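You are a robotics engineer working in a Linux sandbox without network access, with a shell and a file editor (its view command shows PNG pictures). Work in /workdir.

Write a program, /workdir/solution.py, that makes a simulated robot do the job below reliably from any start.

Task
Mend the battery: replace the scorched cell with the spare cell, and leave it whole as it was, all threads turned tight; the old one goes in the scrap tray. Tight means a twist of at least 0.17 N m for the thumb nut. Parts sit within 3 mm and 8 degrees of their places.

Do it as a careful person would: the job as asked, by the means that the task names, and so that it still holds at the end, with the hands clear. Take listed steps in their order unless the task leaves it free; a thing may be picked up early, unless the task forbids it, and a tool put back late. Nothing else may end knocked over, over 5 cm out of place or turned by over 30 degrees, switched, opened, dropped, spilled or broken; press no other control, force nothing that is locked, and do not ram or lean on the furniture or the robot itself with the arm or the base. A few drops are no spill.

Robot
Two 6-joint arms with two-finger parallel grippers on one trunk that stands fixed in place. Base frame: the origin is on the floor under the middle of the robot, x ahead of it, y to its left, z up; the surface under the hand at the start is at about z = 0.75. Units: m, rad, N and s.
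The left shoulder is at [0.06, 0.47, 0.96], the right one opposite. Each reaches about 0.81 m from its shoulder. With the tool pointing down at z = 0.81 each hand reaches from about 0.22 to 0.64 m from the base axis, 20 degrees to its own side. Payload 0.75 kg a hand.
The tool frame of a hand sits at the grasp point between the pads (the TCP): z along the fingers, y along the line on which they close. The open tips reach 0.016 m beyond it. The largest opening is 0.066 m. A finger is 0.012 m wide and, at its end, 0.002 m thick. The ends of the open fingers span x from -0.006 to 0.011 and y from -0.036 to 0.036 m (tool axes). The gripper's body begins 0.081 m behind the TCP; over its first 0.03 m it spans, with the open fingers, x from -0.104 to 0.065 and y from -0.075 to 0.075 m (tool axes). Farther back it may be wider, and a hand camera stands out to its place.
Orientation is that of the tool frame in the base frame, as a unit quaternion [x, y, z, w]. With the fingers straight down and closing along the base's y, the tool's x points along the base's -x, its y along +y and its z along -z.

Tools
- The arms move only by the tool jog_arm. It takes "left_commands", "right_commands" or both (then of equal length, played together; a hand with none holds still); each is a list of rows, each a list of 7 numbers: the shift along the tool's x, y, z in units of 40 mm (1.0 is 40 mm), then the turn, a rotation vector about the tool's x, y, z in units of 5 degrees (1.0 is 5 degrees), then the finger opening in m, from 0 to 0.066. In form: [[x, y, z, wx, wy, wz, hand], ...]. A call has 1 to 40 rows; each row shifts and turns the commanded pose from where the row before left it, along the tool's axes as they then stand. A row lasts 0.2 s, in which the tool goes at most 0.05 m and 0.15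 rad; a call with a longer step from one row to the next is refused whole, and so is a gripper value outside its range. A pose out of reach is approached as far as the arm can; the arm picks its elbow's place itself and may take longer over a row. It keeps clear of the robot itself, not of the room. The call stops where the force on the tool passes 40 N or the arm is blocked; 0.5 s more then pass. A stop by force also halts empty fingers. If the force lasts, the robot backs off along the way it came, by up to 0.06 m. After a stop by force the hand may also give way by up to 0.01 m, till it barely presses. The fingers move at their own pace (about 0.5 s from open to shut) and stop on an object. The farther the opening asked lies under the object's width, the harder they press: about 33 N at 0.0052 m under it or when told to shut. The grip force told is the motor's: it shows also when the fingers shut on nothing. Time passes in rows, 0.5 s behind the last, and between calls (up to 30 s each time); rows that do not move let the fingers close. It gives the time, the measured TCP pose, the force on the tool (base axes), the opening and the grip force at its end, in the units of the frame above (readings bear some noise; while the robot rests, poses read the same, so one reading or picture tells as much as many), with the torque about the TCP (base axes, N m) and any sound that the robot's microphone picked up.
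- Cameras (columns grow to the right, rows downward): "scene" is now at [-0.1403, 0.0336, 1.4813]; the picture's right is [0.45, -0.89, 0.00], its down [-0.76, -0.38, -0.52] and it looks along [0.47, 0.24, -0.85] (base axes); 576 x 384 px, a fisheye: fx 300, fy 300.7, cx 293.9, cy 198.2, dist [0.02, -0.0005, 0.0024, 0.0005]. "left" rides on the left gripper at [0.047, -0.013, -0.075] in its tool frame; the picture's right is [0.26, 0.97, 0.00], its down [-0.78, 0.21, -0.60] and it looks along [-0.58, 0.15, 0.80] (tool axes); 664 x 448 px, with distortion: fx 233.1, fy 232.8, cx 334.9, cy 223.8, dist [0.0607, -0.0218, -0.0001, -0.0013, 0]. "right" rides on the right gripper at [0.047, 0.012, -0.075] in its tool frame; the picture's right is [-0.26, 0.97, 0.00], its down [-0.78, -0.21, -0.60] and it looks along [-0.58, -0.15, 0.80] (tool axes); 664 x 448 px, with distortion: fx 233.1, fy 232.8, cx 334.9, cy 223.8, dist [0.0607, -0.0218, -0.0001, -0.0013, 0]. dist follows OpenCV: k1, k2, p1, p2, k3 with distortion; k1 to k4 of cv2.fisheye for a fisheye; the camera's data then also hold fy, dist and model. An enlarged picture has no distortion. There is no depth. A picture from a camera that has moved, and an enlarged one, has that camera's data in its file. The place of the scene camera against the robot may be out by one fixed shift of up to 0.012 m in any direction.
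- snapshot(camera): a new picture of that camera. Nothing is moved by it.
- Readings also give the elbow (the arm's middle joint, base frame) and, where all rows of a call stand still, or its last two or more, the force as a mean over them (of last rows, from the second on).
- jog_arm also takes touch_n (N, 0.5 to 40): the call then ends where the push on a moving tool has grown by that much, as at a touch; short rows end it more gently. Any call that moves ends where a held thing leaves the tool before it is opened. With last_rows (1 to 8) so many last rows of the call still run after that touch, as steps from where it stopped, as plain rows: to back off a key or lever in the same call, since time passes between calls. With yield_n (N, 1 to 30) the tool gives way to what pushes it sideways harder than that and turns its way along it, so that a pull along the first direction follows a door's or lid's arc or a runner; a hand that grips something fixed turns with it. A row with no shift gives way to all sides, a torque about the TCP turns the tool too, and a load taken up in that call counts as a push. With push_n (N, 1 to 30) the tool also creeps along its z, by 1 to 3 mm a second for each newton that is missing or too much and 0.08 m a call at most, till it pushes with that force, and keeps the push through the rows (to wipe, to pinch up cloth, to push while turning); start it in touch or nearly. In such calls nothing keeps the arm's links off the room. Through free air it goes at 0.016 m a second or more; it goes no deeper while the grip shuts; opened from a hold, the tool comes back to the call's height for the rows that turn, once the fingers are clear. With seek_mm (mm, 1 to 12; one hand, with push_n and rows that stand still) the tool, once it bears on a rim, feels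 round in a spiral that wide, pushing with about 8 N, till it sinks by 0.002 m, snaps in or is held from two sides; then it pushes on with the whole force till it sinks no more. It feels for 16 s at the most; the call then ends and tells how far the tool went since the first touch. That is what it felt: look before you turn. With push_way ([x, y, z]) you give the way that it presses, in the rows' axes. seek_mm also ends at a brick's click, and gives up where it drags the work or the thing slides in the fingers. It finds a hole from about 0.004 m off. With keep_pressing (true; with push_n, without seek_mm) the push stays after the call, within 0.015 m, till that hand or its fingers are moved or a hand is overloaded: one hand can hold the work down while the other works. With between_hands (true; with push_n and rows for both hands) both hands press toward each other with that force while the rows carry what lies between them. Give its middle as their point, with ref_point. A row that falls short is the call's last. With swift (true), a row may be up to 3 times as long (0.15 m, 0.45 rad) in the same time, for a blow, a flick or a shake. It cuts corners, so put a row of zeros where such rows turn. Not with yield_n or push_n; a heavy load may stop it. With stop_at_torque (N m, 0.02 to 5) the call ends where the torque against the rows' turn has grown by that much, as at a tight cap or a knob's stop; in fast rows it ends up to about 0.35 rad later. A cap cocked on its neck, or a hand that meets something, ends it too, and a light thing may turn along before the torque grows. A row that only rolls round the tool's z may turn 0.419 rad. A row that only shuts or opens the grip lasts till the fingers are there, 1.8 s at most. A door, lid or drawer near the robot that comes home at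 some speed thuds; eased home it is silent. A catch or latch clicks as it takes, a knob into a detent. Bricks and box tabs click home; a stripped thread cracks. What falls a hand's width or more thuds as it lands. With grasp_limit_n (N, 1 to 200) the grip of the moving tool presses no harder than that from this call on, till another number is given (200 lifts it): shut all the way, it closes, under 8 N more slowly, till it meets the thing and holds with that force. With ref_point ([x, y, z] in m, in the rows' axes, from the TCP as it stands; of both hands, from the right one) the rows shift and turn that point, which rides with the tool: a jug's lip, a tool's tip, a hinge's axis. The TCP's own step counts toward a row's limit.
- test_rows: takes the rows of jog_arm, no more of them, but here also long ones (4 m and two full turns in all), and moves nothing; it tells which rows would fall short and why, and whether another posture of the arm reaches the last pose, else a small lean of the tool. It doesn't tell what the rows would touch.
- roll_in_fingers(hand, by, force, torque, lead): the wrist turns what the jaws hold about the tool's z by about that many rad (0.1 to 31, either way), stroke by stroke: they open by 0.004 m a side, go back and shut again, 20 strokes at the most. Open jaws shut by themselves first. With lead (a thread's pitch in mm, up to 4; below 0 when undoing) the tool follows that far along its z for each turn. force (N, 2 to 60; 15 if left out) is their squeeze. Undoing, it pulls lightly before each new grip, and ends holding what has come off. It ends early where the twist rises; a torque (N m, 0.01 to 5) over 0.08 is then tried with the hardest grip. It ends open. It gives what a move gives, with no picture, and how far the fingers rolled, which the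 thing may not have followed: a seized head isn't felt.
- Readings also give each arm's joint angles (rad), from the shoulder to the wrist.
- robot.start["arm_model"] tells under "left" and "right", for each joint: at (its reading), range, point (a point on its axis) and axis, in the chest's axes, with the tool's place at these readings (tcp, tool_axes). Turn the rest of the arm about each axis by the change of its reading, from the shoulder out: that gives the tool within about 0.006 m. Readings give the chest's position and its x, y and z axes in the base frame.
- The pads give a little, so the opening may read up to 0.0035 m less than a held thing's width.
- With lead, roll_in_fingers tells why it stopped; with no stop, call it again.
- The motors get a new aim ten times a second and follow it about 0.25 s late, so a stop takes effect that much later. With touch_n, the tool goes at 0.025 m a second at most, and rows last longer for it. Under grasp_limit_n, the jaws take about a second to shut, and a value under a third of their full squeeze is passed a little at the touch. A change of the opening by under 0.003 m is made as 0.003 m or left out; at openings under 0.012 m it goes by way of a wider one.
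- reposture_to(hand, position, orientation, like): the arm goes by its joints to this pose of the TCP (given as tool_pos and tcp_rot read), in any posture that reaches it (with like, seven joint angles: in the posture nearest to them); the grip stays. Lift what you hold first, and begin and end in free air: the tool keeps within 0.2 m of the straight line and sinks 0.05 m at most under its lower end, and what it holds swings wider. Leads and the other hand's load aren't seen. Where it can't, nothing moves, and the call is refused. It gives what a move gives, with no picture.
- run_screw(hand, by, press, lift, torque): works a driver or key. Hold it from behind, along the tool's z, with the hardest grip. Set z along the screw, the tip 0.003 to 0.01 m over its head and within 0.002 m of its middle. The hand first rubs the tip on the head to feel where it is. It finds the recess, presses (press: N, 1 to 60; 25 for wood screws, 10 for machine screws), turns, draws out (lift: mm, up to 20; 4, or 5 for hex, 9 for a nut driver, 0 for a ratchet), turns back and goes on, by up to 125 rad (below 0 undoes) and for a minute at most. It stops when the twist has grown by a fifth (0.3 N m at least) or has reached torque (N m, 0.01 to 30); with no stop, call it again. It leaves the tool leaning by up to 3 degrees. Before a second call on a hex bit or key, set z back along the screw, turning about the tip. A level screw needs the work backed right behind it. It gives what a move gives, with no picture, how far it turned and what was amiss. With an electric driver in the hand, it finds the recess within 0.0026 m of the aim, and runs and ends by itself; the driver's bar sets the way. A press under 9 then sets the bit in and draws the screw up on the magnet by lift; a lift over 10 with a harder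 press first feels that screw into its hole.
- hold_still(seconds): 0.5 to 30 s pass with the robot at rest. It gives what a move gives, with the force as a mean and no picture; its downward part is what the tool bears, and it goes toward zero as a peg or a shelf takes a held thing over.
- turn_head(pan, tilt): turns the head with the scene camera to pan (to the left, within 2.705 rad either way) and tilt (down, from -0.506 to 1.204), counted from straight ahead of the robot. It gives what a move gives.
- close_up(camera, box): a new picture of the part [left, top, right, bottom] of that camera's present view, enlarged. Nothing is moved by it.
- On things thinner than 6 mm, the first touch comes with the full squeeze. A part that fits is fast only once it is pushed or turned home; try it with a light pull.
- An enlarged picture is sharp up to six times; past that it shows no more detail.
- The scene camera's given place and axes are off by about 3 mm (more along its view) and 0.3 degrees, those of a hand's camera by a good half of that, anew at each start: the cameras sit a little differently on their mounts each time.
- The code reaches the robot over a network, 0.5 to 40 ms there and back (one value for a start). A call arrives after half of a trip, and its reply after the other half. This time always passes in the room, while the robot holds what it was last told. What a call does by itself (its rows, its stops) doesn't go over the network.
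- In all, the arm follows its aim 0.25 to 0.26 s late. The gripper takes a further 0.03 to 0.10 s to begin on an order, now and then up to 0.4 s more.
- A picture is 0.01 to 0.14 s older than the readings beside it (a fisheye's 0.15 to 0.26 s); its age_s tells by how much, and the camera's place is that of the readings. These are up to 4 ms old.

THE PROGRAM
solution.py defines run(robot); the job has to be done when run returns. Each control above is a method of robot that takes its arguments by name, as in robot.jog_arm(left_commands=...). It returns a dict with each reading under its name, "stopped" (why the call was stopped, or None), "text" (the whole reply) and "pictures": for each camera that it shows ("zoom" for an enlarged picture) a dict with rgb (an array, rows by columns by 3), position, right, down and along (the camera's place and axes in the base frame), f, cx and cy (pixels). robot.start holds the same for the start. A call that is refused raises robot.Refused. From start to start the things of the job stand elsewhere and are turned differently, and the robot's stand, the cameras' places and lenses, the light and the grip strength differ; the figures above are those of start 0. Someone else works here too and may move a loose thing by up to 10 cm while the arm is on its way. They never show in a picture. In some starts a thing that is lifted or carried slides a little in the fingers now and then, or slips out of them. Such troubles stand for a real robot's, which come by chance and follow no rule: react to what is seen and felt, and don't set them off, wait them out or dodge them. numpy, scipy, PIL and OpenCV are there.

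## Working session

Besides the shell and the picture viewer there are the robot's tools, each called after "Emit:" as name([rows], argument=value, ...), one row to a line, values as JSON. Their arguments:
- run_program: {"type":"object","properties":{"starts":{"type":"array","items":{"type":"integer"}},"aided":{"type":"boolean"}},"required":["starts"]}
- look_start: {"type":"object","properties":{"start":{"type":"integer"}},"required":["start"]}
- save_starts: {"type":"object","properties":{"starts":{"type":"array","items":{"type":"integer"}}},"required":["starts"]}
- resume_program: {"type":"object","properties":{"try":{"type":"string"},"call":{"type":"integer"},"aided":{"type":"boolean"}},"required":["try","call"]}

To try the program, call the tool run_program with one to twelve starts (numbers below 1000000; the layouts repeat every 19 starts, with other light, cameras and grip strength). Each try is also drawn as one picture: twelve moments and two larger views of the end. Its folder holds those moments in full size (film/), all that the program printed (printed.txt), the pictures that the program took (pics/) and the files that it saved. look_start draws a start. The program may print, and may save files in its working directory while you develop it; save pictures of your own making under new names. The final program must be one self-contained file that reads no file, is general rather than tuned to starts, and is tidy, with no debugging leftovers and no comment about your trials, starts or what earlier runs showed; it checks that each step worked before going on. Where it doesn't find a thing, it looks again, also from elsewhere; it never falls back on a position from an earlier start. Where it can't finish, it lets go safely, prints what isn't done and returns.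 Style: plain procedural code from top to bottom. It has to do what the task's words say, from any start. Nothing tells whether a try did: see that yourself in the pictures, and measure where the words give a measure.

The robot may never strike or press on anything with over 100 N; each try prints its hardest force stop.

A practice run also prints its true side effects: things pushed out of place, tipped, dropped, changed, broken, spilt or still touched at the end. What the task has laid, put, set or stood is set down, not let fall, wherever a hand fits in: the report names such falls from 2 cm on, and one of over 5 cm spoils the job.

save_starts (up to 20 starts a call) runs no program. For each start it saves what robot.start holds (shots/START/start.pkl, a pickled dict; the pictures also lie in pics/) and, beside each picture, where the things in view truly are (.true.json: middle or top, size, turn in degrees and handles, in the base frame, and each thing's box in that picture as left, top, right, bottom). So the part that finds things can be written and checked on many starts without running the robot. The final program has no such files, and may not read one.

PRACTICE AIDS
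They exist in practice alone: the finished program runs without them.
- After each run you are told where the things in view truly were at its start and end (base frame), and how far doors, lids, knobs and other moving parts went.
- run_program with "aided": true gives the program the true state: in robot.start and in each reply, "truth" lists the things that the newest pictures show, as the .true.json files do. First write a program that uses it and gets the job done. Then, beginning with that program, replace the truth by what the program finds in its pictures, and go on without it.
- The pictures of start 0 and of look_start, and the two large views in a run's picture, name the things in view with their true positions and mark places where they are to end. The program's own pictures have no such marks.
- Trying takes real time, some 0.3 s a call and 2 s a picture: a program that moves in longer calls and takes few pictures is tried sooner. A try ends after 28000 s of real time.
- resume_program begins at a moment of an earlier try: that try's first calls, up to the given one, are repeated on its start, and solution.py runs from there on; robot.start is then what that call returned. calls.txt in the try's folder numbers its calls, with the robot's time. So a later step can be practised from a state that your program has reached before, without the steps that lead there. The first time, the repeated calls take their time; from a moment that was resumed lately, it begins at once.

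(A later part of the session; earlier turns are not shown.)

Emit:
run_program(starts=[200,201,202,203,204,205,206,207,208,209,210,211])

```text
start 200: the program ran to its end; ended at 1244 s after 876 calls; force stops 0; side effects: none; picture: runs/033_start200/film.png
truly, at the start (base frame, m): lithium cell middle [0.45, -0.053, 0.798], turned -90.0 degrees; lithium cell middle [0.45, -0.091, 0.798], turned -90.0 degrees; spare cell middle [0.464, 0.154, 0.759], turned 180.0 degrees; lithium cell middle [0.45, -0.167, 0.798], turned -90.0 degrees; contact board middle [0.45, -0.11, 0.842], turned -90.0 degrees; pack cover middle [0.45, -0.11, 0.837], turned -90.0 degrees; thumb nut middle [0.45, -0.022, 0.848], turned -90.0 degrees; thumb nut middle [0.45, -0.198, 0.848], turned -90.0 degrees; scorched cell middle [0.45, -0.129, 0.798], turned -90.0 degrees; scrap top [0.403, 0.262, 0.754], turned -96.0 degrees; battery pack holder middle [0.45, -0.11, 0.801], turned -90.0 degrees; repair board middle [0.43, -0.08, 0.76], turned -90.0 degrees; scrap tray middle [0.403, 0.262, 0.764], turned -96.0 degrees; table tennis ball middle [0.687, -0.18, 0.816], turned -90.0 degrees; barrel power plug middle [0.62, 0.047, 0.761], turned -124.0 degrees
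truly, at the end (base frame, m): lithium cell middle [0.446, -0.047, 0.798], turned -86.0 degrees; lithium cell middle [0.447, -0.084, 0.798], turned -88.0 degrees; spare cell middle [0.448, -0.123, 0.798], turned 74.0 degrees; lithium cell middle [0.45, -0.16, 0.798], turned -88.0 degrees; contact board middle [0.448, -0.104, 0.842], turned -87.0 degrees; pack cover middle [0.448, -0.104, 0.837], turned -88.0 degrees; thumb nut middle [0.444, -0.016, 0.848], turned 136.0 degrees; thumb nut middle [0.452, -0.192, 0.848], turned 169.0 degrees; scorched cell middle [0.403, 0.259, 0.763], turned 173.0 degrees; scrap top [0.403, 0.262, 0.754], turned -96.0 degrees; battery pack leaflet middle [0.442, -0.525, 0.883], turned -92.0 degrees; scrap tray middle [0.403, 0.262, 0.764], turned -96.0 degrees; battery pack holder middle [0.448, -0.104, 0.801], turned -87.0 degrees; repair board middle [0.436, -0.076, 0.76], turned -90.0 degrees

start 201: the program ran to its end; ended at 639 s after 573 calls; force stops 0; side effects: none; picture: runs/033_start201/film.png
truly, at the start (base frame, m): spare cell middle [0.383, -0.206, 0.788], turned 141.0 degrees; contact board middle [0.45, -0.16, 0.842], turned -90.0 degrees; pack cover middle [0.45, -0.16, 0.837], turned -90.0 degrees; thumb nut middle [0.45, -0.072, 0.848], turned -90.0 degrees; thumb nut middle [0.45, -0.248, 0.848], turned -90.0 degrees; scrap top [0.423, 0.178, 0.754], turned -82.0 degrees; battery pack holder middle [0.45, -0.16, 0.801], turned -90.0 degrees; repair board middle [0.43, -0.13, 0.76], turned -90.0 degrees; scrap tray middle [0.423, 0.178, 0.764], turned -82.0 degrees; table tennis ball middle [0.687, -0.23, 0.816], turned -90.0 degrees; small plastic cup middle [0.687, -0.23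, 0.774], turned -90.0 degrees; battery pack leaflet middle [0.44, -0.619, 0.883], turned -97.0 degrees; yellow link wire middle [0.681, -0.144, 0.755]; taped wire joint middle [0.641, -0.054, 0.755], turned -104.0 degrees; white return wire middle [0.688, -0.123, 0.754]; table tennis ball middle [0.665, -0.495, 0.774], turned -90.0 degrees
truly, at the end (base frame, m): lithium cell middle [0.447, -0.14, 0.798], turned -89.0 degrees; spare cell middle [0.448, -0.178, 0.798], turned 153.0 degrees; lithium cell middle [0.449, -0.216, 0.798], turned -89.0 degrees; contact board middle [0.448, -0.16, 0.842], turned -89.0 degrees; pack cover middle [0.448, -0.159, 0.837], turned -89.0 degrees; thumb nut middle [0.446, -0.071, 0.848], turned -54.0 degrees; thumb nut middle [0.449, -0.247, 0.848], turned 126.0 degrees; scorched cell middle [0.422, 0.177, 0.763], turned 8.0 degrees; scrap top [0.423, 0.178, 0.754], turned -82.0 degrees; scrap tray middle [0.423, 0.178, 0.764], turned -82.0 degrees; battery pack holder middle [0.448, -0.159, 0.801], turned -89.0 degrees; battery pack leaflet middle [0.44, -0.619, 0.883], turned -97.0 degrees; repair board middle [0.431, -0.129, 0.76], turned -90.0 degrees
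Trouble: the scorched cell is not where it was thought to be.

start 202: the program ran to its end; ended at 699 s after 577 calls; force stops 0; side effects: none; picture: runs/033_start202/film.png
truly, at the start (base frame, m): spare cell middle [0.448, 0.082, 0.761], turned -96.0 degrees; contact board middle [0.35, -0.11, 0.842], turned -90.0 degrees; pack cover middle [0.35, -0.11, 0.837], turned -90.0 degrees; thumb nut middle [0.35, -0.022, 0.848], turned -90.0 degrees; thumb nut middle [0.35, -0.198, 0.848], turned -90.0 degrees; scrap top [0.319, 0.231, 0.754], turned -57.0 degrees; battery pack holder middle [0.35, -0.11, 0.801], turned -90.0 degrees; scrap tray middle [0.319, 0.231, 0.764], turned -57.0 degrees; repair board middle [0.33, -0.08, 0.76], turned -90.0 degrees; motor power cord middle [0.513, 0.242, 0.758]; barrel power plug middle [0.519, 0.047, 0.76], turned -124.0 degrees; table tennis ball middle [0.587, -0.18, 0.816], turned -90.0 degrees; barrel power jack middle [0.546, 0.029, 0.76], turned -124.0 degrees; small plastic cup middle [0.587, -0.18, 0.774], turned -90.0 degrees; red spare wire middle [0.58, 0.034, 0.76]; orange extension wire middle [0.584, 0.033, 0.76]
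truly, at the end (base frame, m): lithium cell middle [0.348, -0.053, 0.798], turned -89.0 degrees; lithium cell middle [0.349, -0.09, 0.798], turned -89.0 degrees; spare cell middle [0.349, -0.128, 0.798], turned 160.0 degrees; lithium cell middle [0.35, -0.166, 0.798], turned -89.0 degrees; contact board middle [0.35, -0.109, 0.842], turned -89.0 degrees; pack cover middle [0.349, -0.109, 0.837], turned -89.0 degrees; thumb nut middle [0.348, -0.021, 0.848], turned -39.0 degrees; thumb nut middle [0.351, -0.197, 0.848], turned -77.0 degrees; scorched cell middle [0.318, 0.23, 0.763], turned 33.0 degrees; scrap top [0.319, 0.231, 0.754], turned -57.0 degrees; battery pack leaflet middle [0.32, -0.527, 0.883], turned -82.0 degrees; scrap tray middle [0.319, 0.231, 0.764], turned -57.0 degrees; battery pack holder middle [0.349, -0.109, 0.801], turned -89.0 degrees; motor power cord middle [0.513, 0.242, 0.758]; repair board middle [0.331, -0.079, 0.76], turned -90.0 degrees
truly, parts that move: bench power switch turns from -10 (shut) to 10 (open) degrees: 10 at the start, 10 to 10 on the way, 10 at the end; motor shaft turns from 0 (shut) to 360 (open) degrees: 0 at the start, 0 to 0 on the way, 0 at the end

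start 203: the program ran to its end; ended at 629 s after 535 calls; force stops 0; side effects: none; picture: runs/033_start203/film.png
truly, at the start (base frame, m): lithium cell middle [0.4, -0.153, 0.798], turned -90.0 degrees; lithium cell middle [0.4, -0.191, 0.798], turned -90.0 degrees; spare cell middle [0.432, -0.04, 0.788], turned -29.0 degrees; lithium cell middle [0.4, -0.267, 0.798], turned -90.0 degrees; contact board middle [0.4, -0.21, 0.842], turned -90.0 degrees; pack cover middle [0.4, -0.21, 0.837], turned -90.0 degrees; thumb nut middle [0.4, -0.122, 0.848], turned -90.0 degrees; thumb nut middle [0.4, -0.298, 0.848], turned -90.0 degrees; scorched cell middle [0.4, -0.229, 0.798], turned -90.0 degrees; scrap top [0.398, 0.142, 0.754], turned -85.0 degrees; battery pack holder middle [0.4, -0.21, 0.801], turned -90.0 degrees; scrap tray middle [0.398, 0.142, 0.764], turned -85.0 degrees; table tennis ball middle [0.637, -0.28, 0.816], turned -90.0 degrees; repair board middle [0.38, -0.18, 0.76], turned -90.0 degrees; battery pack leaflet middle [0.384, -0.613, 0.883], turned -93.0 degrees; small plastic cup middle [0.637, -0.28, 0.774], turned -90.0 degrees
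truly, at the end (base frame, m): spare cell middle [0.401, -0.227, 0.798], turned 9.0 degrees; lithium cell middle [0.401, -0.265, 0.798], turned -90.0 degrees; contact board middle [0.401, -0.208, 0.842], turned -89.0 degrees; pack cover middle [0.401, -0.207, 0.837], turned -90.0 degrees; thumb nut middle [0.4, -0.12, 0.848], turned 9.0 degrees; thumb nut middle [0.401, -0.296, 0.848], turned 117.0 degrees; scorched cell middle [0.399, 0.139, 0.763], turned 5.0 degrees; scrap top [0.398, 0.142, 0.754], turned -85.0 degrees; battery pack holder middle [0.401, -0.208, 0.801], turned -90.0 degrees; repair board middle [0.382, -0.179, 0.76], turned -90.0 degrees; battery pack leaflet middle [0.384, -0.613, 0.883], turned -93.0 degrees; scrap tray middle [0.398, 0.142, 0.764], turned -85.0 degrees
truly, parts that move: bench power switch turns from -10 (shut) to 10 (open) degrees: 10 at the start, 10 to 10 on the way, 10 at the end

start 204: the program ran to its end; ended at 635 s after 555 calls; force stops 0; side effects: none; picture: runs/033_start204/film.png
truly, at the start (base frame, m): spare cell middle [0.366, -0.012, 0.788], turned 66.0 degrees; contact board middle [0.4, -0.16, 0.842], turned -90.0 degrees; pack cover middle [0.4, -0.16, 0.837], turned -90.0 degrees; thumb nut middle [0.4, -0.072, 0.848], turned -90.0 degrees; thumb nut middle [0.4, -0.248, 0.848], turned -90.0 degrees; scrap top [0.352, 0.167, 0.754], turned -69.0 degrees; battery pack holder middle [0.4, -0.16, 0.801], turned -90.0 degrees; repair board middle [0.38, -0.13, 0.76], turned -90.0 degrees; scrap tray middle [0.352, 0.167, 0.764], turned -69.0 degrees; barrel power plug middle [0.57, -0.003, 0.761], turned -124.0 degrees; table tennis ball middle [0.637, -0.23, 0.816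], turned -90.0 degrees; barrel power jack middle [0.596, -0.021, 0.76], turned -124.0 degrees; motor power cord middle [0.563, 0.192, 0.758]; taped wire joint middle [0.591, -0.054, 0.755], turned -104.0 degrees; small plastic cup middle [0.637, -0.23, 0.774], turned -90.0 degrees; red spare wire middle [0.63, -0.016, 0.759]
truly, at the end (base frame, m): spare cell middle [0.403, -0.175, 0.798], turned 81.0 degrees; lithium cell middle [0.405, -0.212, 0.798], turned -86.0 degrees; contact board middle [0.402, -0.155, 0.842], turned -86.0 degrees; pack cover middle [0.402, -0.155, 0.837], turned -86.0 degrees; thumb nut middle [0.396, -0.068, 0.848], turned 20.0 degrees; thumb nut middle [0.406, -0.244, 0.848], turned 176.0 degrees; scorched cell middle [0.349, 0.18, 0.763], turned 22.0 degrees; scrap top [0.352, 0.166, 0.754], turned -69.0 degrees; battery pack holder middle [0.401, -0.156, 0.801], turned -86.0 degrees; scrap tray middle [0.352, 0.166, 0.764], turned -69.0 degrees; battery pack leaflet middle [0.365, -0.625, 0.883], turned -88.0 degrees; repair board middle [0.381, -0.128, 0.76], turned -90.0 degrees
truly, parts that move: bench power switch turns from -10 (shut) to 10 (open) degrees: 10 at the start, 10 to 10 on the way, 10 at the end

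start 205: the program ran to its end; ended at 746 s after 631 calls; force stops 0; side effects: none; picture: runs/033_start205/film.png
truly, at the start (base frame, m): spare cell middle [0.451, -0.023, 0.759], turned -91.0 degrees; contact board middle [0.35, -0.16, 0.842], turned -90.0 degrees; pack cover middle [0.35, -0.16, 0.837], turned -90.0 degrees; thumb nut middle [0.35, -0.072, 0.848], turned -90.0 degrees; thumb nut middle [0.35, -0.248, 0.848], turned -90.0 degrees; scrap top [0.252, 0.208, 0.754], turned -76.0 degrees; barrel power plug middle [0.52, -0.003, 0.761], turned -125.0 degrees; scrap tray middle [0.252, 0.208, 0.764], turned -76.0 degrees; repair board middle [0.33, -0.13, 0.76], turned -90.0 degrees; battery pack holder middle [0.35, -0.16, 0.801], turned -90.0 degrees; barrel power jack middle [0.546, -0.021, 0.76], turned -125.0 degrees; motor power cord middle [0.513, 0.192, 0.758]; taped wire joint middle [0.541, -0.054, 0.755], turned -104.0 degrees; red spare wire middle [0.579, -0.016, 0.759]; orange extension wire middle [0.584, -0.017, 0.76]; brown extension wire middle [0.585, -0.019, 0.76]
truly, at the end (base frame, m): lithium cell middle [0.35, -0.1, 0.798], turned -88.0 degrees; lithium cell middle [0.351, -0.138, 0.798], turned -88.0 degrees; spare cell middle [0.352, -0.176, 0.798], turned 69.0 degrees; lithium cell middle [0.353, -0.214, 0.798], turned -88.0 degrees; contact board middle [0.352, -0.157, 0.842], turned -88.0 degrees; pack cover middle [0.352, -0.157, 0.837], turned -88.0 degrees; thumb nut middle [0.349, -0.069, 0.848], turned 12.0 degrees; thumb nut middle [0.354, -0.245, 0.848], turned 176.0 degrees; scorched cell middle [0.253, 0.208, 0.763], turned 15.0 degrees; scrap top [0.253, 0.207, 0.754],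 turned -76.0 degrees; scrap tray middle [0.253, 0.207, 0.764], turned -76.0 degrees; battery pack leaflet middle [0.28, -0.592, 0.883], turned -90.0 degrees; battery pack holder middle [0.351, -0.157, 0.801], turned -88.0 degrees; repair board middle [0.332, -0.128, 0.76], turned -90.0 degrees; motor power cord middle [0.513, 0.192, 0.758]; motor power adapter middle [0.597, 0.394, 0.799], turned -90.0 degrees
truly, parts that move: bench power switch turns from -10 (shut) to 10 (open) degrees: 10 at the start, 10 to 10 on the way, 10 at the end; motor shaft turns from 0 (shut) to 360 (open) degrees: 0 at the start, 0 to 0 on the way, 0 at the end

start 206: the program ran to its end; ended at 790 s after 761 calls; force stops 1, the hardest at 117 N; side effects: bp base tipped; ball white was pushed out of place; bp base was pushed out of place; cup red was pushed out of place; picture: runs/033_start206/film.png
truly, at the start (base frame, m): lithium cell middle [0.45, -0.141, 0.798], turned -90.0 degrees; spare cell middle [0.461, 0.045, 0.788], turned -17.0 degrees; lithium cell middle [0.45, -0.217, 0.798], turned -90.0 degrees; contact board middle [0.45, -0.16, 0.842], turned -90.0 degrees; pack cover middle [0.45, -0.16, 0.837], turned -90.0 degrees; thumb nut middle [0.45, -0.072, 0.848], turned -90.0 degrees; thumb nut middle [0.45, -0.248, 0.848], turned -90.0 degrees; scorched cell middle [0.45, -0.179, 0.798], turned -90.0 degrees; scrap top [0.393, 0.189, 0.754], turned -73.0 degrees; scrap tray middle [0.393, 0.189, 0.764], turned -73.0 degrees; repair board middle [0.43, -0.13, 0.76], turned -90.0 degrees; battery pack holder middle [0.45, -0.16, 0.801], turned -90.0 degrees; barrel power plug middle [0.62, -0.003, 0.761], turned -124.0 degrees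; motor power cord middle [0.613, 0.192, 0.758]; barrel power jack middle [0.646, -0.021, 0.76], turned -124.0 degrees; taped wire joint middle [0.641, -0.054, 0.755], turned -104.0 degrees
truly, at the end (base frame, m): lithium cell middle [0.586, -0.072, 0.759], turned 56.0 degrees; lithium cell middle [0.597, -0.178, 0.759], turned -50.0 degrees; spare cell middle [0.702, -0.121, 0.762], turned -150.0 degrees; lithium cell middle [0.552, -0.125, 0.759], turned 1.0 degrees; contact board middle [0.41, -0.187, 0.784], turned 79.0 degrees; pack cover middle [0.722, -0.319, 0.759], turned 77.0 degrees; thumb nut middle [0.66, -0.345, 0.756], turned 44.0 degrees; scorched cell middle [0.39, 0.186, 0.763], turned 17.0 degrees; scrap top [0.388, 0.187, 0.754], turned -73.0 degrees; scrap tray middle [0.388, 0.187, 0.764], turned -73.0 degrees; battery pack leaflet middle [0.411, -0.592, 0.883], turned -94.0 degrees; repair board middle [0.431, -0.129, 0.76], turned -90.0 degrees
truly, parts that move: motor shaft turns from 0 (shut) to 360 (open) degrees: 0 at the start, 0 to 0 on the way, 0 at the end; bench power switch turns from -10 (shut) to 10 (open) degrees: 10 at the start, 10 to 10 on the way, 10 at the end
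Trouble: the nut on the red post did not take the thread.
Trouble: the nut on the red post did not take the thread.
Trouble: the right arm fell short.
Trouble: the nut on the red post is not where it was thought to be.
Trouble: the right arm fell short.
Gave up, as the nut on the red post was not found. Not done: put on and tighten the nut on the red post.

start 207: the program ran to its end; ended at 1270 s after 906 calls; force stops 0; side effects: none; picture: runs/033_start207/film.png
truly, at the start (base frame, m): spare cell middle [0.39, 0.052, 0.782], turned -13.0 degrees; contact board middle [0.5, -0.11, 0.842], turned -90.0 degrees; pack cover middle [0.5, -0.11, 0.837], turned -90.0 degrees; thumb nut middle [0.5, -0.022, 0.848], turned -90.0 degrees; thumb nut middle [0.5, -0.198, 0.848], turned -90.0 degrees; scrap top [0.476, 0.214, 0.754], turned -79.0 degrees; battery pack leaflet middle [0.484, -0.579, 0.883], turned -91.0 degrees; scrap tray middle [0.476, 0.214, 0.764], turned -79.0 degrees; repair board middle [0.48, -0.08, 0.76], turned -90.0 degrees; cleaning cloth middle [0.45, -0.918, 0.753], its own corners [[0.342, -0.827, 0.756], [0.357, -1.025, 0.754], [0.556, -1.009, 0.753], [0.541, -0.81, 0.753]], 100% lying open; battery pack holder middle [0.5, -0.11, 0.801], turned -90.0 degrees; barrel power plug middle [0.67, 0.047, 0.761], turned -124.0 degrees; motor power cord middle [0.663, 0.242, 0.758]; barrel power jack middle [0.696, 0.029, 0.76], turned -124.0 degrees; taped wire joint middle [0.691, -0.004, 0.755], turned -104.0 degrees
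truly, at the end (base frame, m): lithium cell middle [0.501, -0.079, 0.798], turned -92.0 degrees; spare cell middle [0.5, -0.117, 0.798], turned 10.0 degrees; lithium cell middle [0.499, -0.155, 0.798], turned -91.0 degrees; contact board middle [0.501, -0.098, 0.842], turned -91.0 degrees; pack cover middle [0.501, -0.098, 0.837], turned -91.0 degrees; thumb nut middle [0.502, -0.01, 0.848], turned -84.0 degrees; thumb nut middle [0.498, -0.186, 0.848], turned -130.0 degrees; scorched cell middle [0.479, 0.21, 0.763], turned 13.0 degrees; scrap top [0.476, 0.214, 0.754], turned -79.0 degrees; scrap tray middle [0.476, 0.214, 0.764], turned -79.0 degrees; battery pack leaflet middle [0.484, -0.579, 0.883], turned -91.0 degrees

start 208: the program ran to its end; ended at 1137 s after 766 calls; force stops 0; side effects: none; picture: runs/033_start208/film.png
truly, at the start (base frame, m): lithium cell middle [0.45, -0.053, 0.798], turned -90.0 degrees; lithium cell middle [0.45, -0.091, 0.798], turned -90.0 degrees; spare cell middle [0.389, 0.035, 0.788], turned 174.0 degrees; lithium cell middle [0.45, -0.167, 0.798], turned -90.0 degrees; contact board middle [0.45, -0.11, 0.842], turned -90.0 degrees; pack cover middle [0.45, -0.11, 0.837], turned -90.0 degrees; thumb nut middle [0.45, -0.022, 0.848], turned -90.0 degrees; thumb nut middle [0.45, -0.198, 0.848], turned -90.0 degrees; scorched cell middle [0.45, -0.129, 0.798], turned -90.0 degrees; scrap top [0.453, 0.251, 0.754], turned -86.0 degrees; battery pack holder middle [0.45, -0.11, 0.801], turned -90.0 degrees; repair board middle [0.43, -0.08, 0.76], turned -90.0 degrees; scrap tray middle [0.453, 0.251, 0.764], turned -86.0 degrees; table tennis ball middle [0.687, -0.18, 0.816], turned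 -90.0 degrees; small plastic cup middle [0.687, -0.18, 0.774], turned -90.0 degrees; taped wire joint middle [0.641, -0.004, 0.755], turned -104.0 degrees
truly, at the end (base frame, m): lithium cell middle [0.442, -0.051, 0.798], turned -87.0 degrees; lithium cell middle [0.448, -0.164, 0.798], turned -87.0 degrees; contact board middle [0.445, -0.108, 0.842], turned -87.0 degrees; pack cover middle [0.445, -0.108, 0.837], turned -87.0 degrees; thumb nut middle [0.44, -0.02, 0.848], turned -75.0 degrees; thumb nut middle [0.45, -0.196, 0.848], turned -152.0 degrees; scorched cell middle [0.443, 0.249, 0.763], turned -176.0 degrees; scrap top [0.453, 0.251, 0.754], turned -86.0 degrees; battery pack leaflet middle [0.436, -0.552, 0.883], turned -84.0 degrees; scrap tray middle [0.453, 0.251, 0.764], turned -86.0 degrees; battery pack holder middle [0.445, -0.108, 0.801], turned -87.0 degrees
Trouble: the nut on the black post has been moved.

start 209: the program ran to its end; ended at 650 s after 552 calls; force stops 0; side effects: none; picture: runs/033_start209/film.png
truly, at the start (base frame, m): spare cell middle [0.316, 0.106, 0.788], turned -172.0 degrees; contact board middle [0.4, -0.11, 0.842], turned -90.0 degrees; pack cover middle [0.4, -0.11, 0.837], turned -90.0 degrees; thumb nut middle [0.4, -0.022, 0.848], turned -90.0 degrees; thumb nut middle [0.4, -0.198, 0.848], turned -90.0 degrees; scrap top [0.329, 0.251, 0.754], turned -89.0 degrees; battery pack holder middle [0.4, -0.11, 0.801], turned -90.0 degrees; repair board middle [0.38, -0.08, 0.76], turned -90.0 degrees; scrap tray middle [0.329, 0.251, 0.764], turned -89.0 degrees; barrel power plug middle [0.57, 0.047, 0.761], turned -124.0 degrees; motor power cord middle [0.563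, 0.242, 0.758]; table tennis ball middle [0.637, -0.18, 0.816], turned -90.0 degrees; barrel power jack middle [0.596, 0.029, 0.76], turned -124.0 degrees; taped wire joint middle [0.591, -0.004, 0.755], turned -104.0 degrees; small plastic cup middle [0.637, -0.18, 0.774], turned -90.0 degrees; yellow link wire middle [0.631, -0.094, 0.755]
truly, at the end (base frame, m): contact board middle [0.4, -0.109, 0.842], turned -89.0 degrees; pack cover middle [0.4, -0.109, 0.837], turned -89.0 degrees; thumb nut middle [0.398, -0.021, 0.848], turned 15.0 degrees; thumb nut middle [0.401, -0.197, 0.848], turned -146.0 degrees; scorched cell middle [0.331, 0.247, 0.763], turned -179.0 degrees; scrap top [0.33, 0.25, 0.754], turned -89.0 degrees; battery pack leaflet middle [0.345, -0.516, 0.883], turned -92.0 degrees; scrap tray middle [0.33, 0.25, 0.764], turned -89.0 degrees; battery pack holder middle [0.4, -0.109, 0.801], turned -89.0 degrees; repair board middle [0.381, -0.079, 0.76], turned -90.0 degrees
truly, parts that move: bench power switch turns from -10 (shut) to 10 (open) degrees: 10 at the start, 10 to 10 on the way, 10 at the end

start 210: the program ran to its end; ended at 670 s after 549 calls; force stops 0; side effects: none; picture: runs/033_start210/film.png
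truly, at the start (base frame, m): spare cell middle [0.27, -0.058, 0.788], turned -102.0 degrees; contact board middle [0.35, -0.06, 0.842], turned -90.0 degrees; pack cover middle [0.35, -0.06, 0.837], turned -90.0 degrees; thumb nut middle [0.35, 0.028, 0.848], turned -90.0 degrees; thumb nut middle [0.35, -0.148, 0.848], turned -90.0 degrees; scrap top [0.348, 0.28, 0.754], turned -78.0 degrees; scrap tray middle [0.348, 0.28, 0.764], turned -78.0 degrees; battery pack holder middle [0.35, -0.06, 0.801], turned -90.0 degrees; repair board middle [0.33, -0.03, 0.76], turned -90.0 degrees; barrel power plug middle [0.52, 0.097, 0.761], turned -124.0 degrees; motor power cord middle [0.513, 0.292, 0.758]; barrel power jack middle [0.546, 0.079, 0.76], turned -124.0 degrees; taped wire joint middle [0.541, 0.046, 0.755], turned -104.0 degrees; red spare wire middle [0.58, 0.084, 0.759]; orange extension wire middle [0.584, 0.083, 0.76]; brown extension wire middle [0.585, 0.081, 0.76]
truly, at the end (base frame, m): contact board middle [0.346, -0.058, 0.842], turned -89.0 degrees; pack cover middle [0.346, -0.058, 0.837], turned -89.0 degrees; thumb nut middle [0.345, 0.03, 0.848], turned -23.0 degrees; thumb nut middle [0.348, -0.146, 0.848], turned -82.0 degrees; scorched cell middle [0.341, 0.279, 0.763], turned 11.0 degrees; scrap top [0.348, 0.28, 0.754], turned -78.0 degrees; battery pack leaflet middle [0.312, -0.513, 0.883], turned -81.0 degrees; scrap tray middle [0.348, 0.28, 0.764], turned -78.0 degrees; motor power cord middle [0.513, 0.292, 0.758]; battery pack holder middle [0.346, -0.058, 0.801], turned -89.0 degrees; table tennis ball middle [0.565, -0.395, 0.774], turned -90.0 degrees
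truly, parts that move: bench power switch turns from -10 (shut) to 10 (open) degrees: 10 at the start, 10 to 10 on the way, 10 at the end

start 211: the program ran to its end; ended at 1055 s after 838 calls; force stops 0; side effects: none; picture: runs/033_start211/film.png
truly, at the start (base frame, m): lithium cell middle [0.45, -0.041, 0.798], turned -90.0 degrees; spare cell middle [0.452, 0.113, 0.788], turned 120.0 degrees; lithium cell middle [0.45, -0.117, 0.798], turned -90.0 degrees; contact board middle [0.45, -0.06, 0.842], turned -90.0 degrees; pack cover middle [0.45, -0.06, 0.837], turned -90.0 degrees; thumb nut middle [0.45, 0.028, 0.848], turned -90.0 degrees; thumb nut middle [0.45, -0.148, 0.848], turned -90.0 degrees; scorched cell middle [0.45, -0.079, 0.798], turned -90.0 degrees; scrap top [0.375, 0.27, 0.754], turned -96.0 degrees; battery pack holder middle [0.45, -0.06, 0.801], turned -90.0 degrees; repair board middle [0.43, -0.03, 0.76], turned -90.0 degrees; scrap tray middle [0.375, 0.27, 0.764], turned -96.0 degrees; motor power cord middle [0.613, 0.292, 0.758]; barrel power plug middle [0.62, 0.097, 0.761], turned -124.0 degrees; table tennis ball middle [0.687, -0.13, 0.816], turned -90.0 degrees; battery pack leaflet middle [0.429, -0.467, 0.883], turned -96.0 degrees
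truly, at the end (base frame, m): lithium cell middle [0.471, -0.019, 0.798], turned -96.0 degrees; lithium cell middle [0.467, -0.057, 0.798], turned -96.0 degrees; lithium cell middle [0.459, -0.132, 0.798], turned -97.0 degrees; contact board middle [0.466, -0.076, 0.842], turned -96.0 degrees; pack cover middle [0.466, -0.076, 0.837], turned -96.0 degrees; thumb nut middle [0.468, 0.073, 0.762], turned 90.0 degrees; thumb nut middle [0.456, -0.164, 0.848], turned -128.0 degrees; scorched cell middle [0.373, 0.27, 0.763], turned 174.0 degrees; scrap top [0.375, 0.27, 0.754], turned -96.0 degrees; battery pack leaflet middle [0.429, -0.467, 0.883], turned -96.0 degrees; scrap tray middle [0.375, 0.27, 0.764], turned -96.0 degrees
Trouble: the nut on the red post is not where it was thought to be.
Trouble: the nut on the red post did not take the thread.
Trouble: the nut on the red post is not where it was thought to be.
Trouble: the nut on the red post did not take the thread.
Trouble: the nut on the red post did not take the thread.
Trouble: the nut on the red post did not take the thread.
Gave up, as it went wrong too often. Not done: put on and tighten the nut on the red post.
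```

View /workdir/runs/033_start206/film.png

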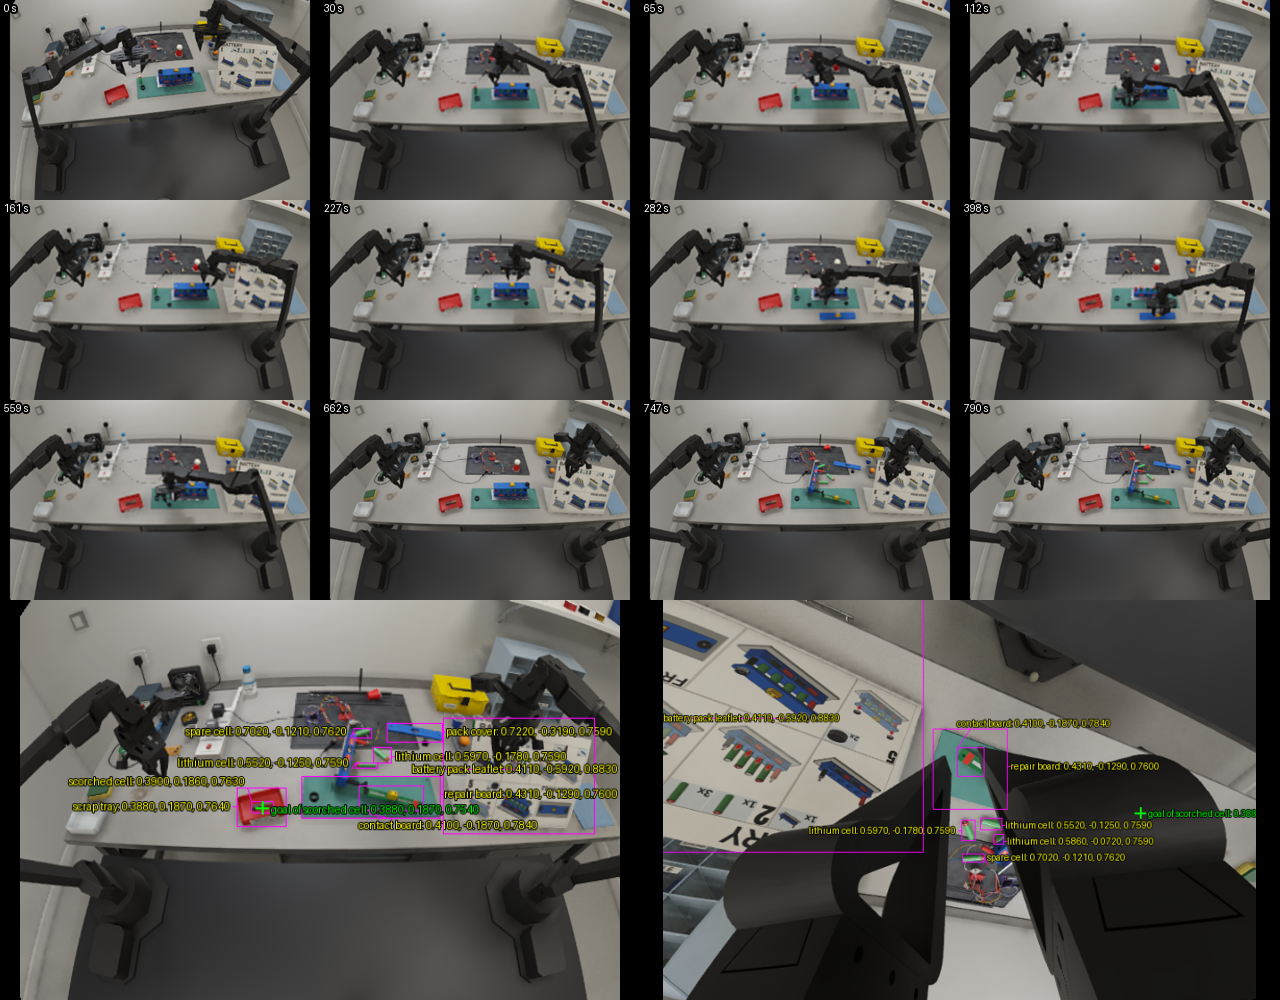

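```bash
cd /workdir && ls runs/033_start206 runs/033_start206/film && ls runs/033_start206/pics | wc -l && head -5 runs/033_start206/calls.txt | cut -c1-300 && sed -n '520,761p' runs/033_start206/calls.txt | cut -c1-110 | awk '{printf "%s %s %s | ", $1,$2,$3} END{print ""}' | cut -c1-3000
```

```text
runs/033_start206:
calls.txt
film
film.png
pics
printed.txt
solution.py

runs/033_start206/film:
00_0s.png
01_30s.png
02_65s.png
03_112s.png
04_161s.png
05_227s.png
06_282s.png
07_398s.png
08_559s.png
09_662s.png
10_747s.png
11_790s.png
674
1 1.9 s jog_arm
2 6.0 s jog_arm
3 7.1 s turn_head
4 7.1 s snapshot
5 7.3 s snapshot
520 575.1 s | 521 575.1 s | 522 575.4 s | 523 575.7 s | 524 576.9 s | 525 577.8 s | 526 578.7 s | 527 579.6 s | 528 580.5 s | 529 580.5 s | 530 580.7 s | 531 581.8 s | 532 582.7 s | 533 583.6 s | 534 583.6 s | 535 583.8 s | 536 584.9 s | 537 585.8 s | 538 586.7 s | 539 587.6 s | 540 588.5 s | 541 588.5 s | 542 588.7 s | 543 590.0 s | 544 590.9 s | 545 590.9 s | 546 591.0 s | 547 592.5 s | 548 592.5 s | 549 593.6 s | 550 594.5 s | 551 595.4 s | 552 596.3 s | 553 596.3 s | 554 596.5 s | 555 597.8 s | 556 598.7 s | 557 598.7 s | 558 598.9 s | 559 603.0 s | 560 603.0 s | 561 603.2 s | 562 604.7 s | 563 604.7 s | 564 606.8 s | 565 606.8 s | 566 607.1 s | 567 607.3 s | 568 614.5 s | 569 614.5 s | 570 614.5 s | 571 623.3 s | 572 623.3 s | 573 623.5 s | 574 623.7 s | 575 625.2 s | 576 626.1 s | 577 627.0 s | 578 627.0 s | 579 627.1 s | 580 628.4 s | 581 629.3 s | 582 629.3 s | 583 629.4 s | 584 630.7 s | 585 630.7 s | 586 631.8 s | 587 632.6 s | 588 632.6 s | 589 632.8 s | 590 634.1 s | 591 635.0 s | 592 635.0 s | 593 635.1 s | 594 636.4 s | 595 636.5 s | 596 637.6 s | 597 638.7 s | 598 639.6 s | 599 639.6 s | 600 639.8 s | 601 641.1 s | 602 642.0 s | 603 642.0 s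 | 604 642.3 s | 605 646.4 s | 606 646.4 s | 607 646.9 s | 608 648.0 s | 609 648.0 s | 610 648.4 s | 611 649.9 s | 612 649.9 s | 613 652.2 s | 614 652.2 s | 615 652.8 s | 616 653.1 s | 617 660.9 s | 618 660.9 s | 619 662.3 s | 620 662.4 s | 621 671.2 s | 622 671.2 s | 623 671.6 s | 624 671.8 s | 625 673.2 s | 626 674.1 s | 627 674.1 s | 628 674.4 s | 629 675.7 s | 630 676.6 s | 631 676.6 s | 632 676.9 s | 633 678.5 s | 634 679.4 s | 635 680.3 s | 636 681.2 s | 637 682.1 s | 638 683.1 s | 639 684.0 s | 640 684.9 s | 641 685.8 s | 642 686.7 s | 643 687.6 s | 644 688.5 s | 645 689.4 s | 646 690.3 s | 647 691.2 s | 648 692.1 s | 649 693.0 s | 650 694.0 s | 651 694.9 s | 652 695.8 s | 653 696.7 s | 654 697.6 s | 655 698.5 s | 656 699.4 s | 657 700.3 s | 658 701.2 s | 659 702.1 s | 660 703.0 s | 661 703.9 s | 662 704.8 s | 663 705.7 s | 664 706.8 s | 665 707.7 s | 666 708.6 s | 667 709.5 s | 668 710.4 s | 669 711.3 s | 670 712.2 s | 671 713.1 s | 672 714.1 s | 673 715.0 s | 674 715.9 s | 675 716.9 s | 676 717.8 s | 677 718.7 s | 678 719.6 s | 679 720.5 s | 680 721.4 s | 681 722.3 s | 682 723.2 s | 683 724.1 s | 684 725.0 s | 685 725.9 s | 686 726.8 s | 687 727.7 s | 688 728.6 s | 689 729.5 s | 690 730.4 s | 691 731.3 s | 692 732.2 s | 693 733.1 s | 694 734.0 s | 695 735.0 s | 696 735.9 s | 697 736.5 s | 698 736.5 s | 699 736.7 s | 700 738.1 s | 701 744.7 s | 702 746.6 s | 703 746.6 s | 704 746.6 s | 705 747.5 s | 706 747.5 s | 707 751.9 s | 708 751.9 s | 709 752.2 s | 710 752.6 s | 711 753.0 s | 712 753.3 s | 713 753.6 s | 714 753.9 s | 715 754.2 s | 716 754.5 s | 717 758.4 s | 718 758.4 s | 719 758.4 s | 720 758.5 s | 721 758.9 s | 722 759.3 s | 723 759.6 s | 724 759.9 s | 725 760.2 s | 726 760.5 s | 727 760.7 s | 728 764.6 s | 729 764.7 s | 730 764.9 s | 731 765.1 s | 732 765.4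 s | 733 765.7 s | 734 
```

```bash
cd /workdir && ls runs/033_start206/pics | grep png | tail -120 | tr '\n' ' '; echo; sed -n '490,640p' runs/033_start206/calls.txt | awk '{printf "%s:%s ", $1,substr($4,1,4)} END{print ""}'; sed -n '694,712p' runs/033_start206/calls.txt | cut -c1-200
```

```text
546_right.png 548_right.png 551_right.png 553_right.png 555_right.png 556_zoom.png 561_right.png 562_zoom.png 564_right.png 565_right.png 566_zoom.png 572_right.png 573_zoom.png 577_right.png 578_zoom.png 585_right.png 586_zoom.png 589_right.png 590_zoom.png 592_right.png 597_right.png 598_zoom.png 601_right.png 602_zoom.png 604_right.png 605_zoom.png 607_right.png 609_right.png 610_zoom.png 611_right.png 613_scene.png 614_zoom.png 616_right.png 617_right.png 618_zoom.png 622_right.png 623_zoom.png 626_right.png 627_zoom.png 629_right.png 632_right.png 633_zoom.png 636_right.png 637_zoom.png 639_right.png 643_right.png 644_zoom.png 647_right.png 648_zoom.png 650_right.png 651_zoom.png 654_right.png 655_zoom.png 657_right.png 659_right.png 660_zoom.png 661_right.png 663_right.png 664_scene.png 665_zoom.png 667_right.png 668_right.png 669_zoom.png 672_right.png 673_zoom.png 676_right.png 677_zoom.png 745_right.png 746_zoom.png 750_scene.png 751_zoom.png 752_scene.png 753_zoom.png 755_right.png 756_zoom.png 757_zoom.png 758_zoom.png 759_zoom.png 760_zoom.png 761_zoom.png 762_zoom.png 763_zoom.png 765_scene.png 766_zoom.png 767_zoom.png 768_zoom.png 769_zoom.png 770_zoom.png 771_zoom.png 772_zoom.png 773_zoom.png 774_zoom.png 776_right.png 777_zoom.png 778_zoom.png 779_zoom.png 780_zoom.png 781_zoom.png 782_zoom.png 783_zoom.png 784_zoom.png 785_zoom.png 787_right.png 790_left.png 791_zoom.png 792_zoom.png 793_zoom.png 794_zoom.png 795_zoom.png 796_zoom.png 797_zoom.png 798_zoom.png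 800_left.png 801_zoom.png 802_zoom.png 803_zoom.png 804_zoom.png 805_zoom.png 806_zoom.png 807_zoom.png 
490:jog_ 491:jog_ 492:jog_ 493:jog_ 494:jog_ 495:jog_ 496:jog_ 497:jog_ 498:jog_ 499:jog_ 500:jog_ 501:snap 502:clos 503:jog_ 504:snap 505:jog_ 506:snap 507:jog_ 508:snap 509:jog_ 510:snap 511:jog_ 512:snap 513:clos 514:jog_ 515:jog_ 516:jog_ 517:jog_ 518:snap 519:clos 520:jog_ 521:snap 522:snap 523:clos 524:jog_ 525:jog_ 526:jog_ 527:jog_ 528:jog_ 529:snap 530:clos 531:jog_ 532:jog_ 533:jog_ 534:snap 535:clos 536:jog_ 537:jog_ 538:jog_ 539:jog_ 540:jog_ 541:snap 542:clos 543:jog_ 544:jog_ 545:snap 546:clos 547:jog_ 548:snap 549:jog_ 550:jog_ 551:jog_ 552:jog_ 553:snap 554:clos 555:jog_ 556:jog_ 557:snap 558:clos 559:jog_ 560:snap 561:clos 562:jog_ 563:snap 564:jog_ 565:snap 566:clos 567:snap 568:jog_ 569:snap 570:clos 571:jog_ 572:snap 573:snap 574:clos 575:jog_ 576:jog_ 577:jog_ 578:snap 579:clos 580:jog_ 581:jog_ 582:snap 583:clos 584:jog_ 585:snap 586:jog_ 587:jog_ 588:snap 589:clos 590:jog_ 591:jog_ 592:snap 593:clos 594:jog_ 595:snap 596:jog_ 597:jog_ 598:jog_ 599:snap 600:clos 601:jog_ 602:jog_ 603:snap 604:clos 605:jog_ 606:snap 607:clos 608:hold 609:snap 610:clos 611:jog_ 612:snap 613:jog_ 614:snap 615:clos 616:snap 617:jog_ 618:snap 619:snap 620:clos 621:jog_ 622:snap 623:snap 624:clos 625:jog_ 626:jog_ 627:snap 628:clos 629:jog_ 630:jog_ 631:snap 632:clos 633:jog_ 634:jog_ 635:jog_ 636:jog_ 637:jog_ 638:jog_ 639:jog_ 640:jog_ 
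694 734.0 s jog_arm
695 735.0 s jog_arm
696 735.9 s jog_arm
697 736.5 s jog_arm
698 736.5 s snapshot
699 736.7 s close_up
700 738.1 s jog_arm
701 744.7 s jog_arm
702 746.6 s jog_arm
703 746.6 s snapshot
704 746.6 s close_up
705 747.5 s snapshot
706 747.5 s close_up
707 751.9 s jog_arm
708 751.9 s snapshot
709 752.2 s close_up
710 752.6 s close_up
711 753.0 s close_up
712 753.3 s close_up
```

```bash
cd /workdir && cat > dev/mont.py <<'EOF'
import sys,cv2,glob,numpy as np
run,cols,w=sys.argv[1],int(sys.argv[2]),int(sys.argv[3])
ims=[]
for n in sys.argv[4:]:
    f=glob.glob(f'/workdir/runs/{run}/pics/{int(n):03d}_*.png')[0]
    im=cv2.imread(f); h=int(w*448/664); im=cv2.resize(im,(w,h),interpolation=cv2.INTER_AREA)
    cv2.putText(im,n,(4,16),0,0.55,(0,255,255),2); ims.append(im)
while len(ims)%cols: ims.append(0*ims[0])
cv2.imwrite('/workdir/pics/m.png',np.vstack([np.hstack(ims[i:i+cols]) for i in range(0,len(ims),cols)]))
EOF
python dev/mont.py 033_start206 5 300 566 573 578 586 590 592 598 602 605 607 610 623 627 629 637 644 648 651 655 657 660 669 673 677 746
```

```text
(no output)
```

View /workdir/pics/m.png

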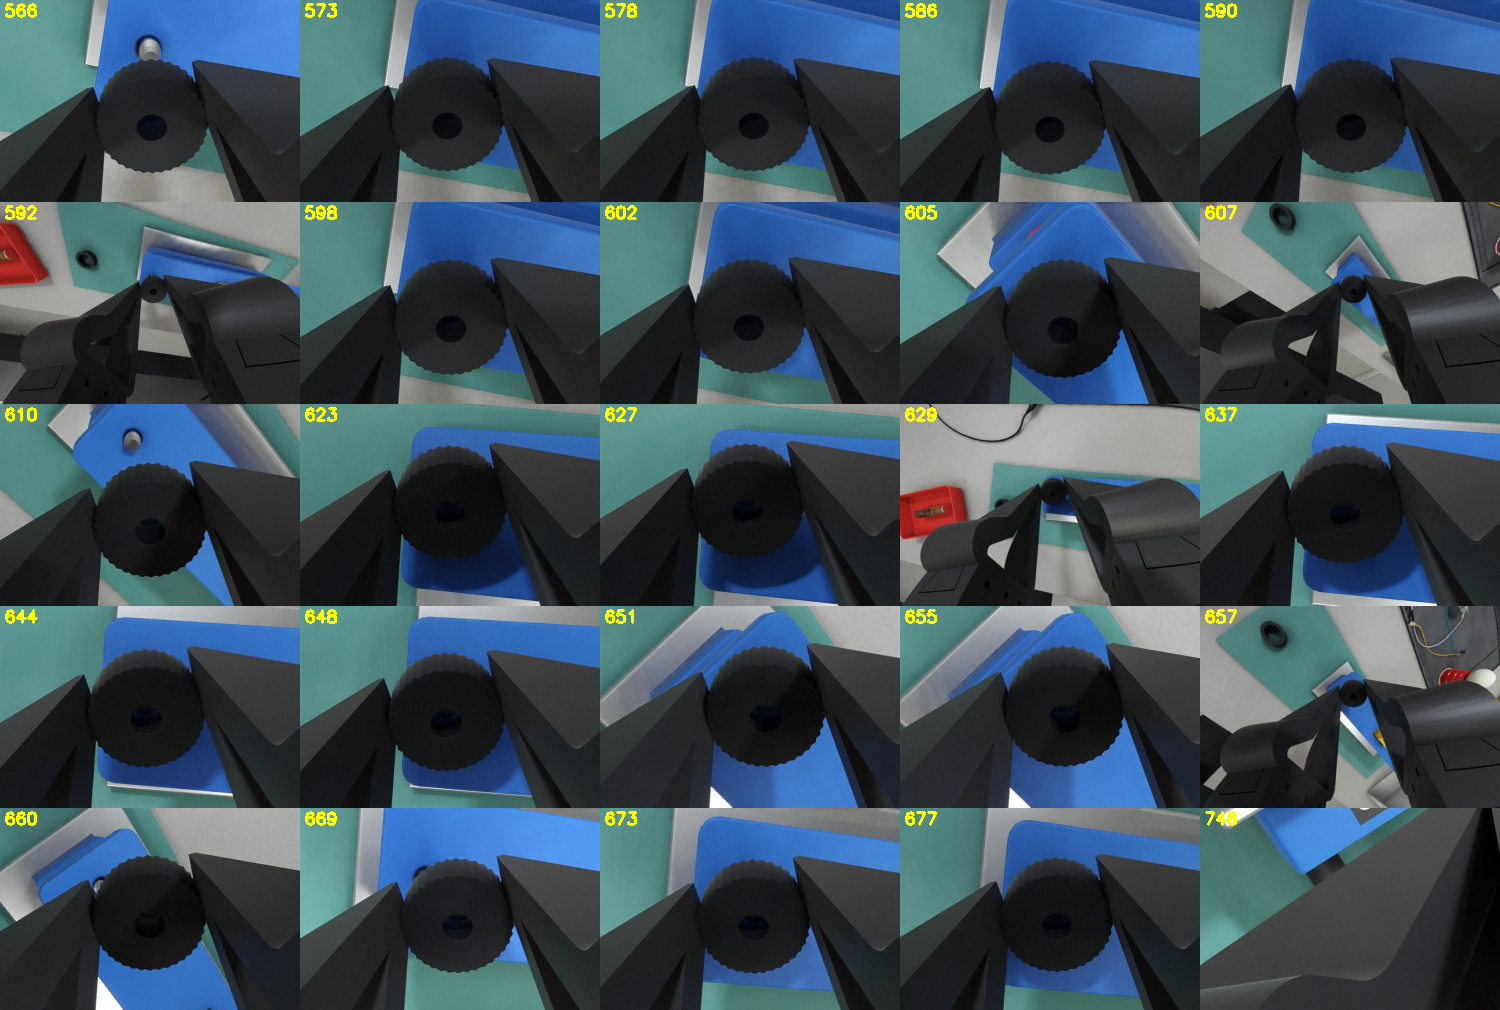

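```bash
cd /workdir && ls runs/033_start211/pics | grep png | tail -175 | sed 's/.png//; s/_right/r/; s/_zoom/z/; s/_left/l/; s/_scene/S/' | tr '\n' ' '
```

```text
498r 499z 502r 503z 505r 507r 509r 510z 516r 517z 518z 521r 522r 523z 524z 527r 528z 529z 533r 534z 535z 538r 539z 541r 542z 544r 546r 548r 549z 554r 555z 559r 560r 561z 564r 565z 568r 569z 571r 572z 575r 576z 581r 582z 593r 594z 601r 602z 607r 608z 613r 614z 627r 628z 644r 645z 648l 650S 651z 652z 653z 654z 656l 658l 660l 661z 668l 669z 671l 672l 673z 676l 677z 680l 681z 683l 684z 686l 688l 689z 692l 693z 694l 696S 697z 699l 700l 701z 707l 708z 714l 715z 721l 722z 725l 726z 728l 732l 733z 736S 737z 738z 739z 741l 743l 745l 747l 749l 750z 757l 758z 760l 761l 762z 767l 768z 771l 772z 774l 777l 778z 783l 784z 787l 788z 791l 792z 794l 796l 797z 798l 800S 801z 803l 804l 805z 809l 810z 813l 814z 816l 817z 819l 821l 822z 823l 825S 826z 828l 829l 830z 836l 837z 840l 841z 843l 849l 850z 853l 854z 856l 859l 860z 862l 864l 865z 867l 868l 869z 875l 876z 879l 880z 884l 885z 
```

```bash
cd /workdir && python dev/mont.py 033_start211 5 300 628 645 661 669 673 677 681 684 686 689 693 701 708 722 726 728 733 758 762 768 772 778 788 792 797 805 810 814 817 822
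```

```text
(no output)
```

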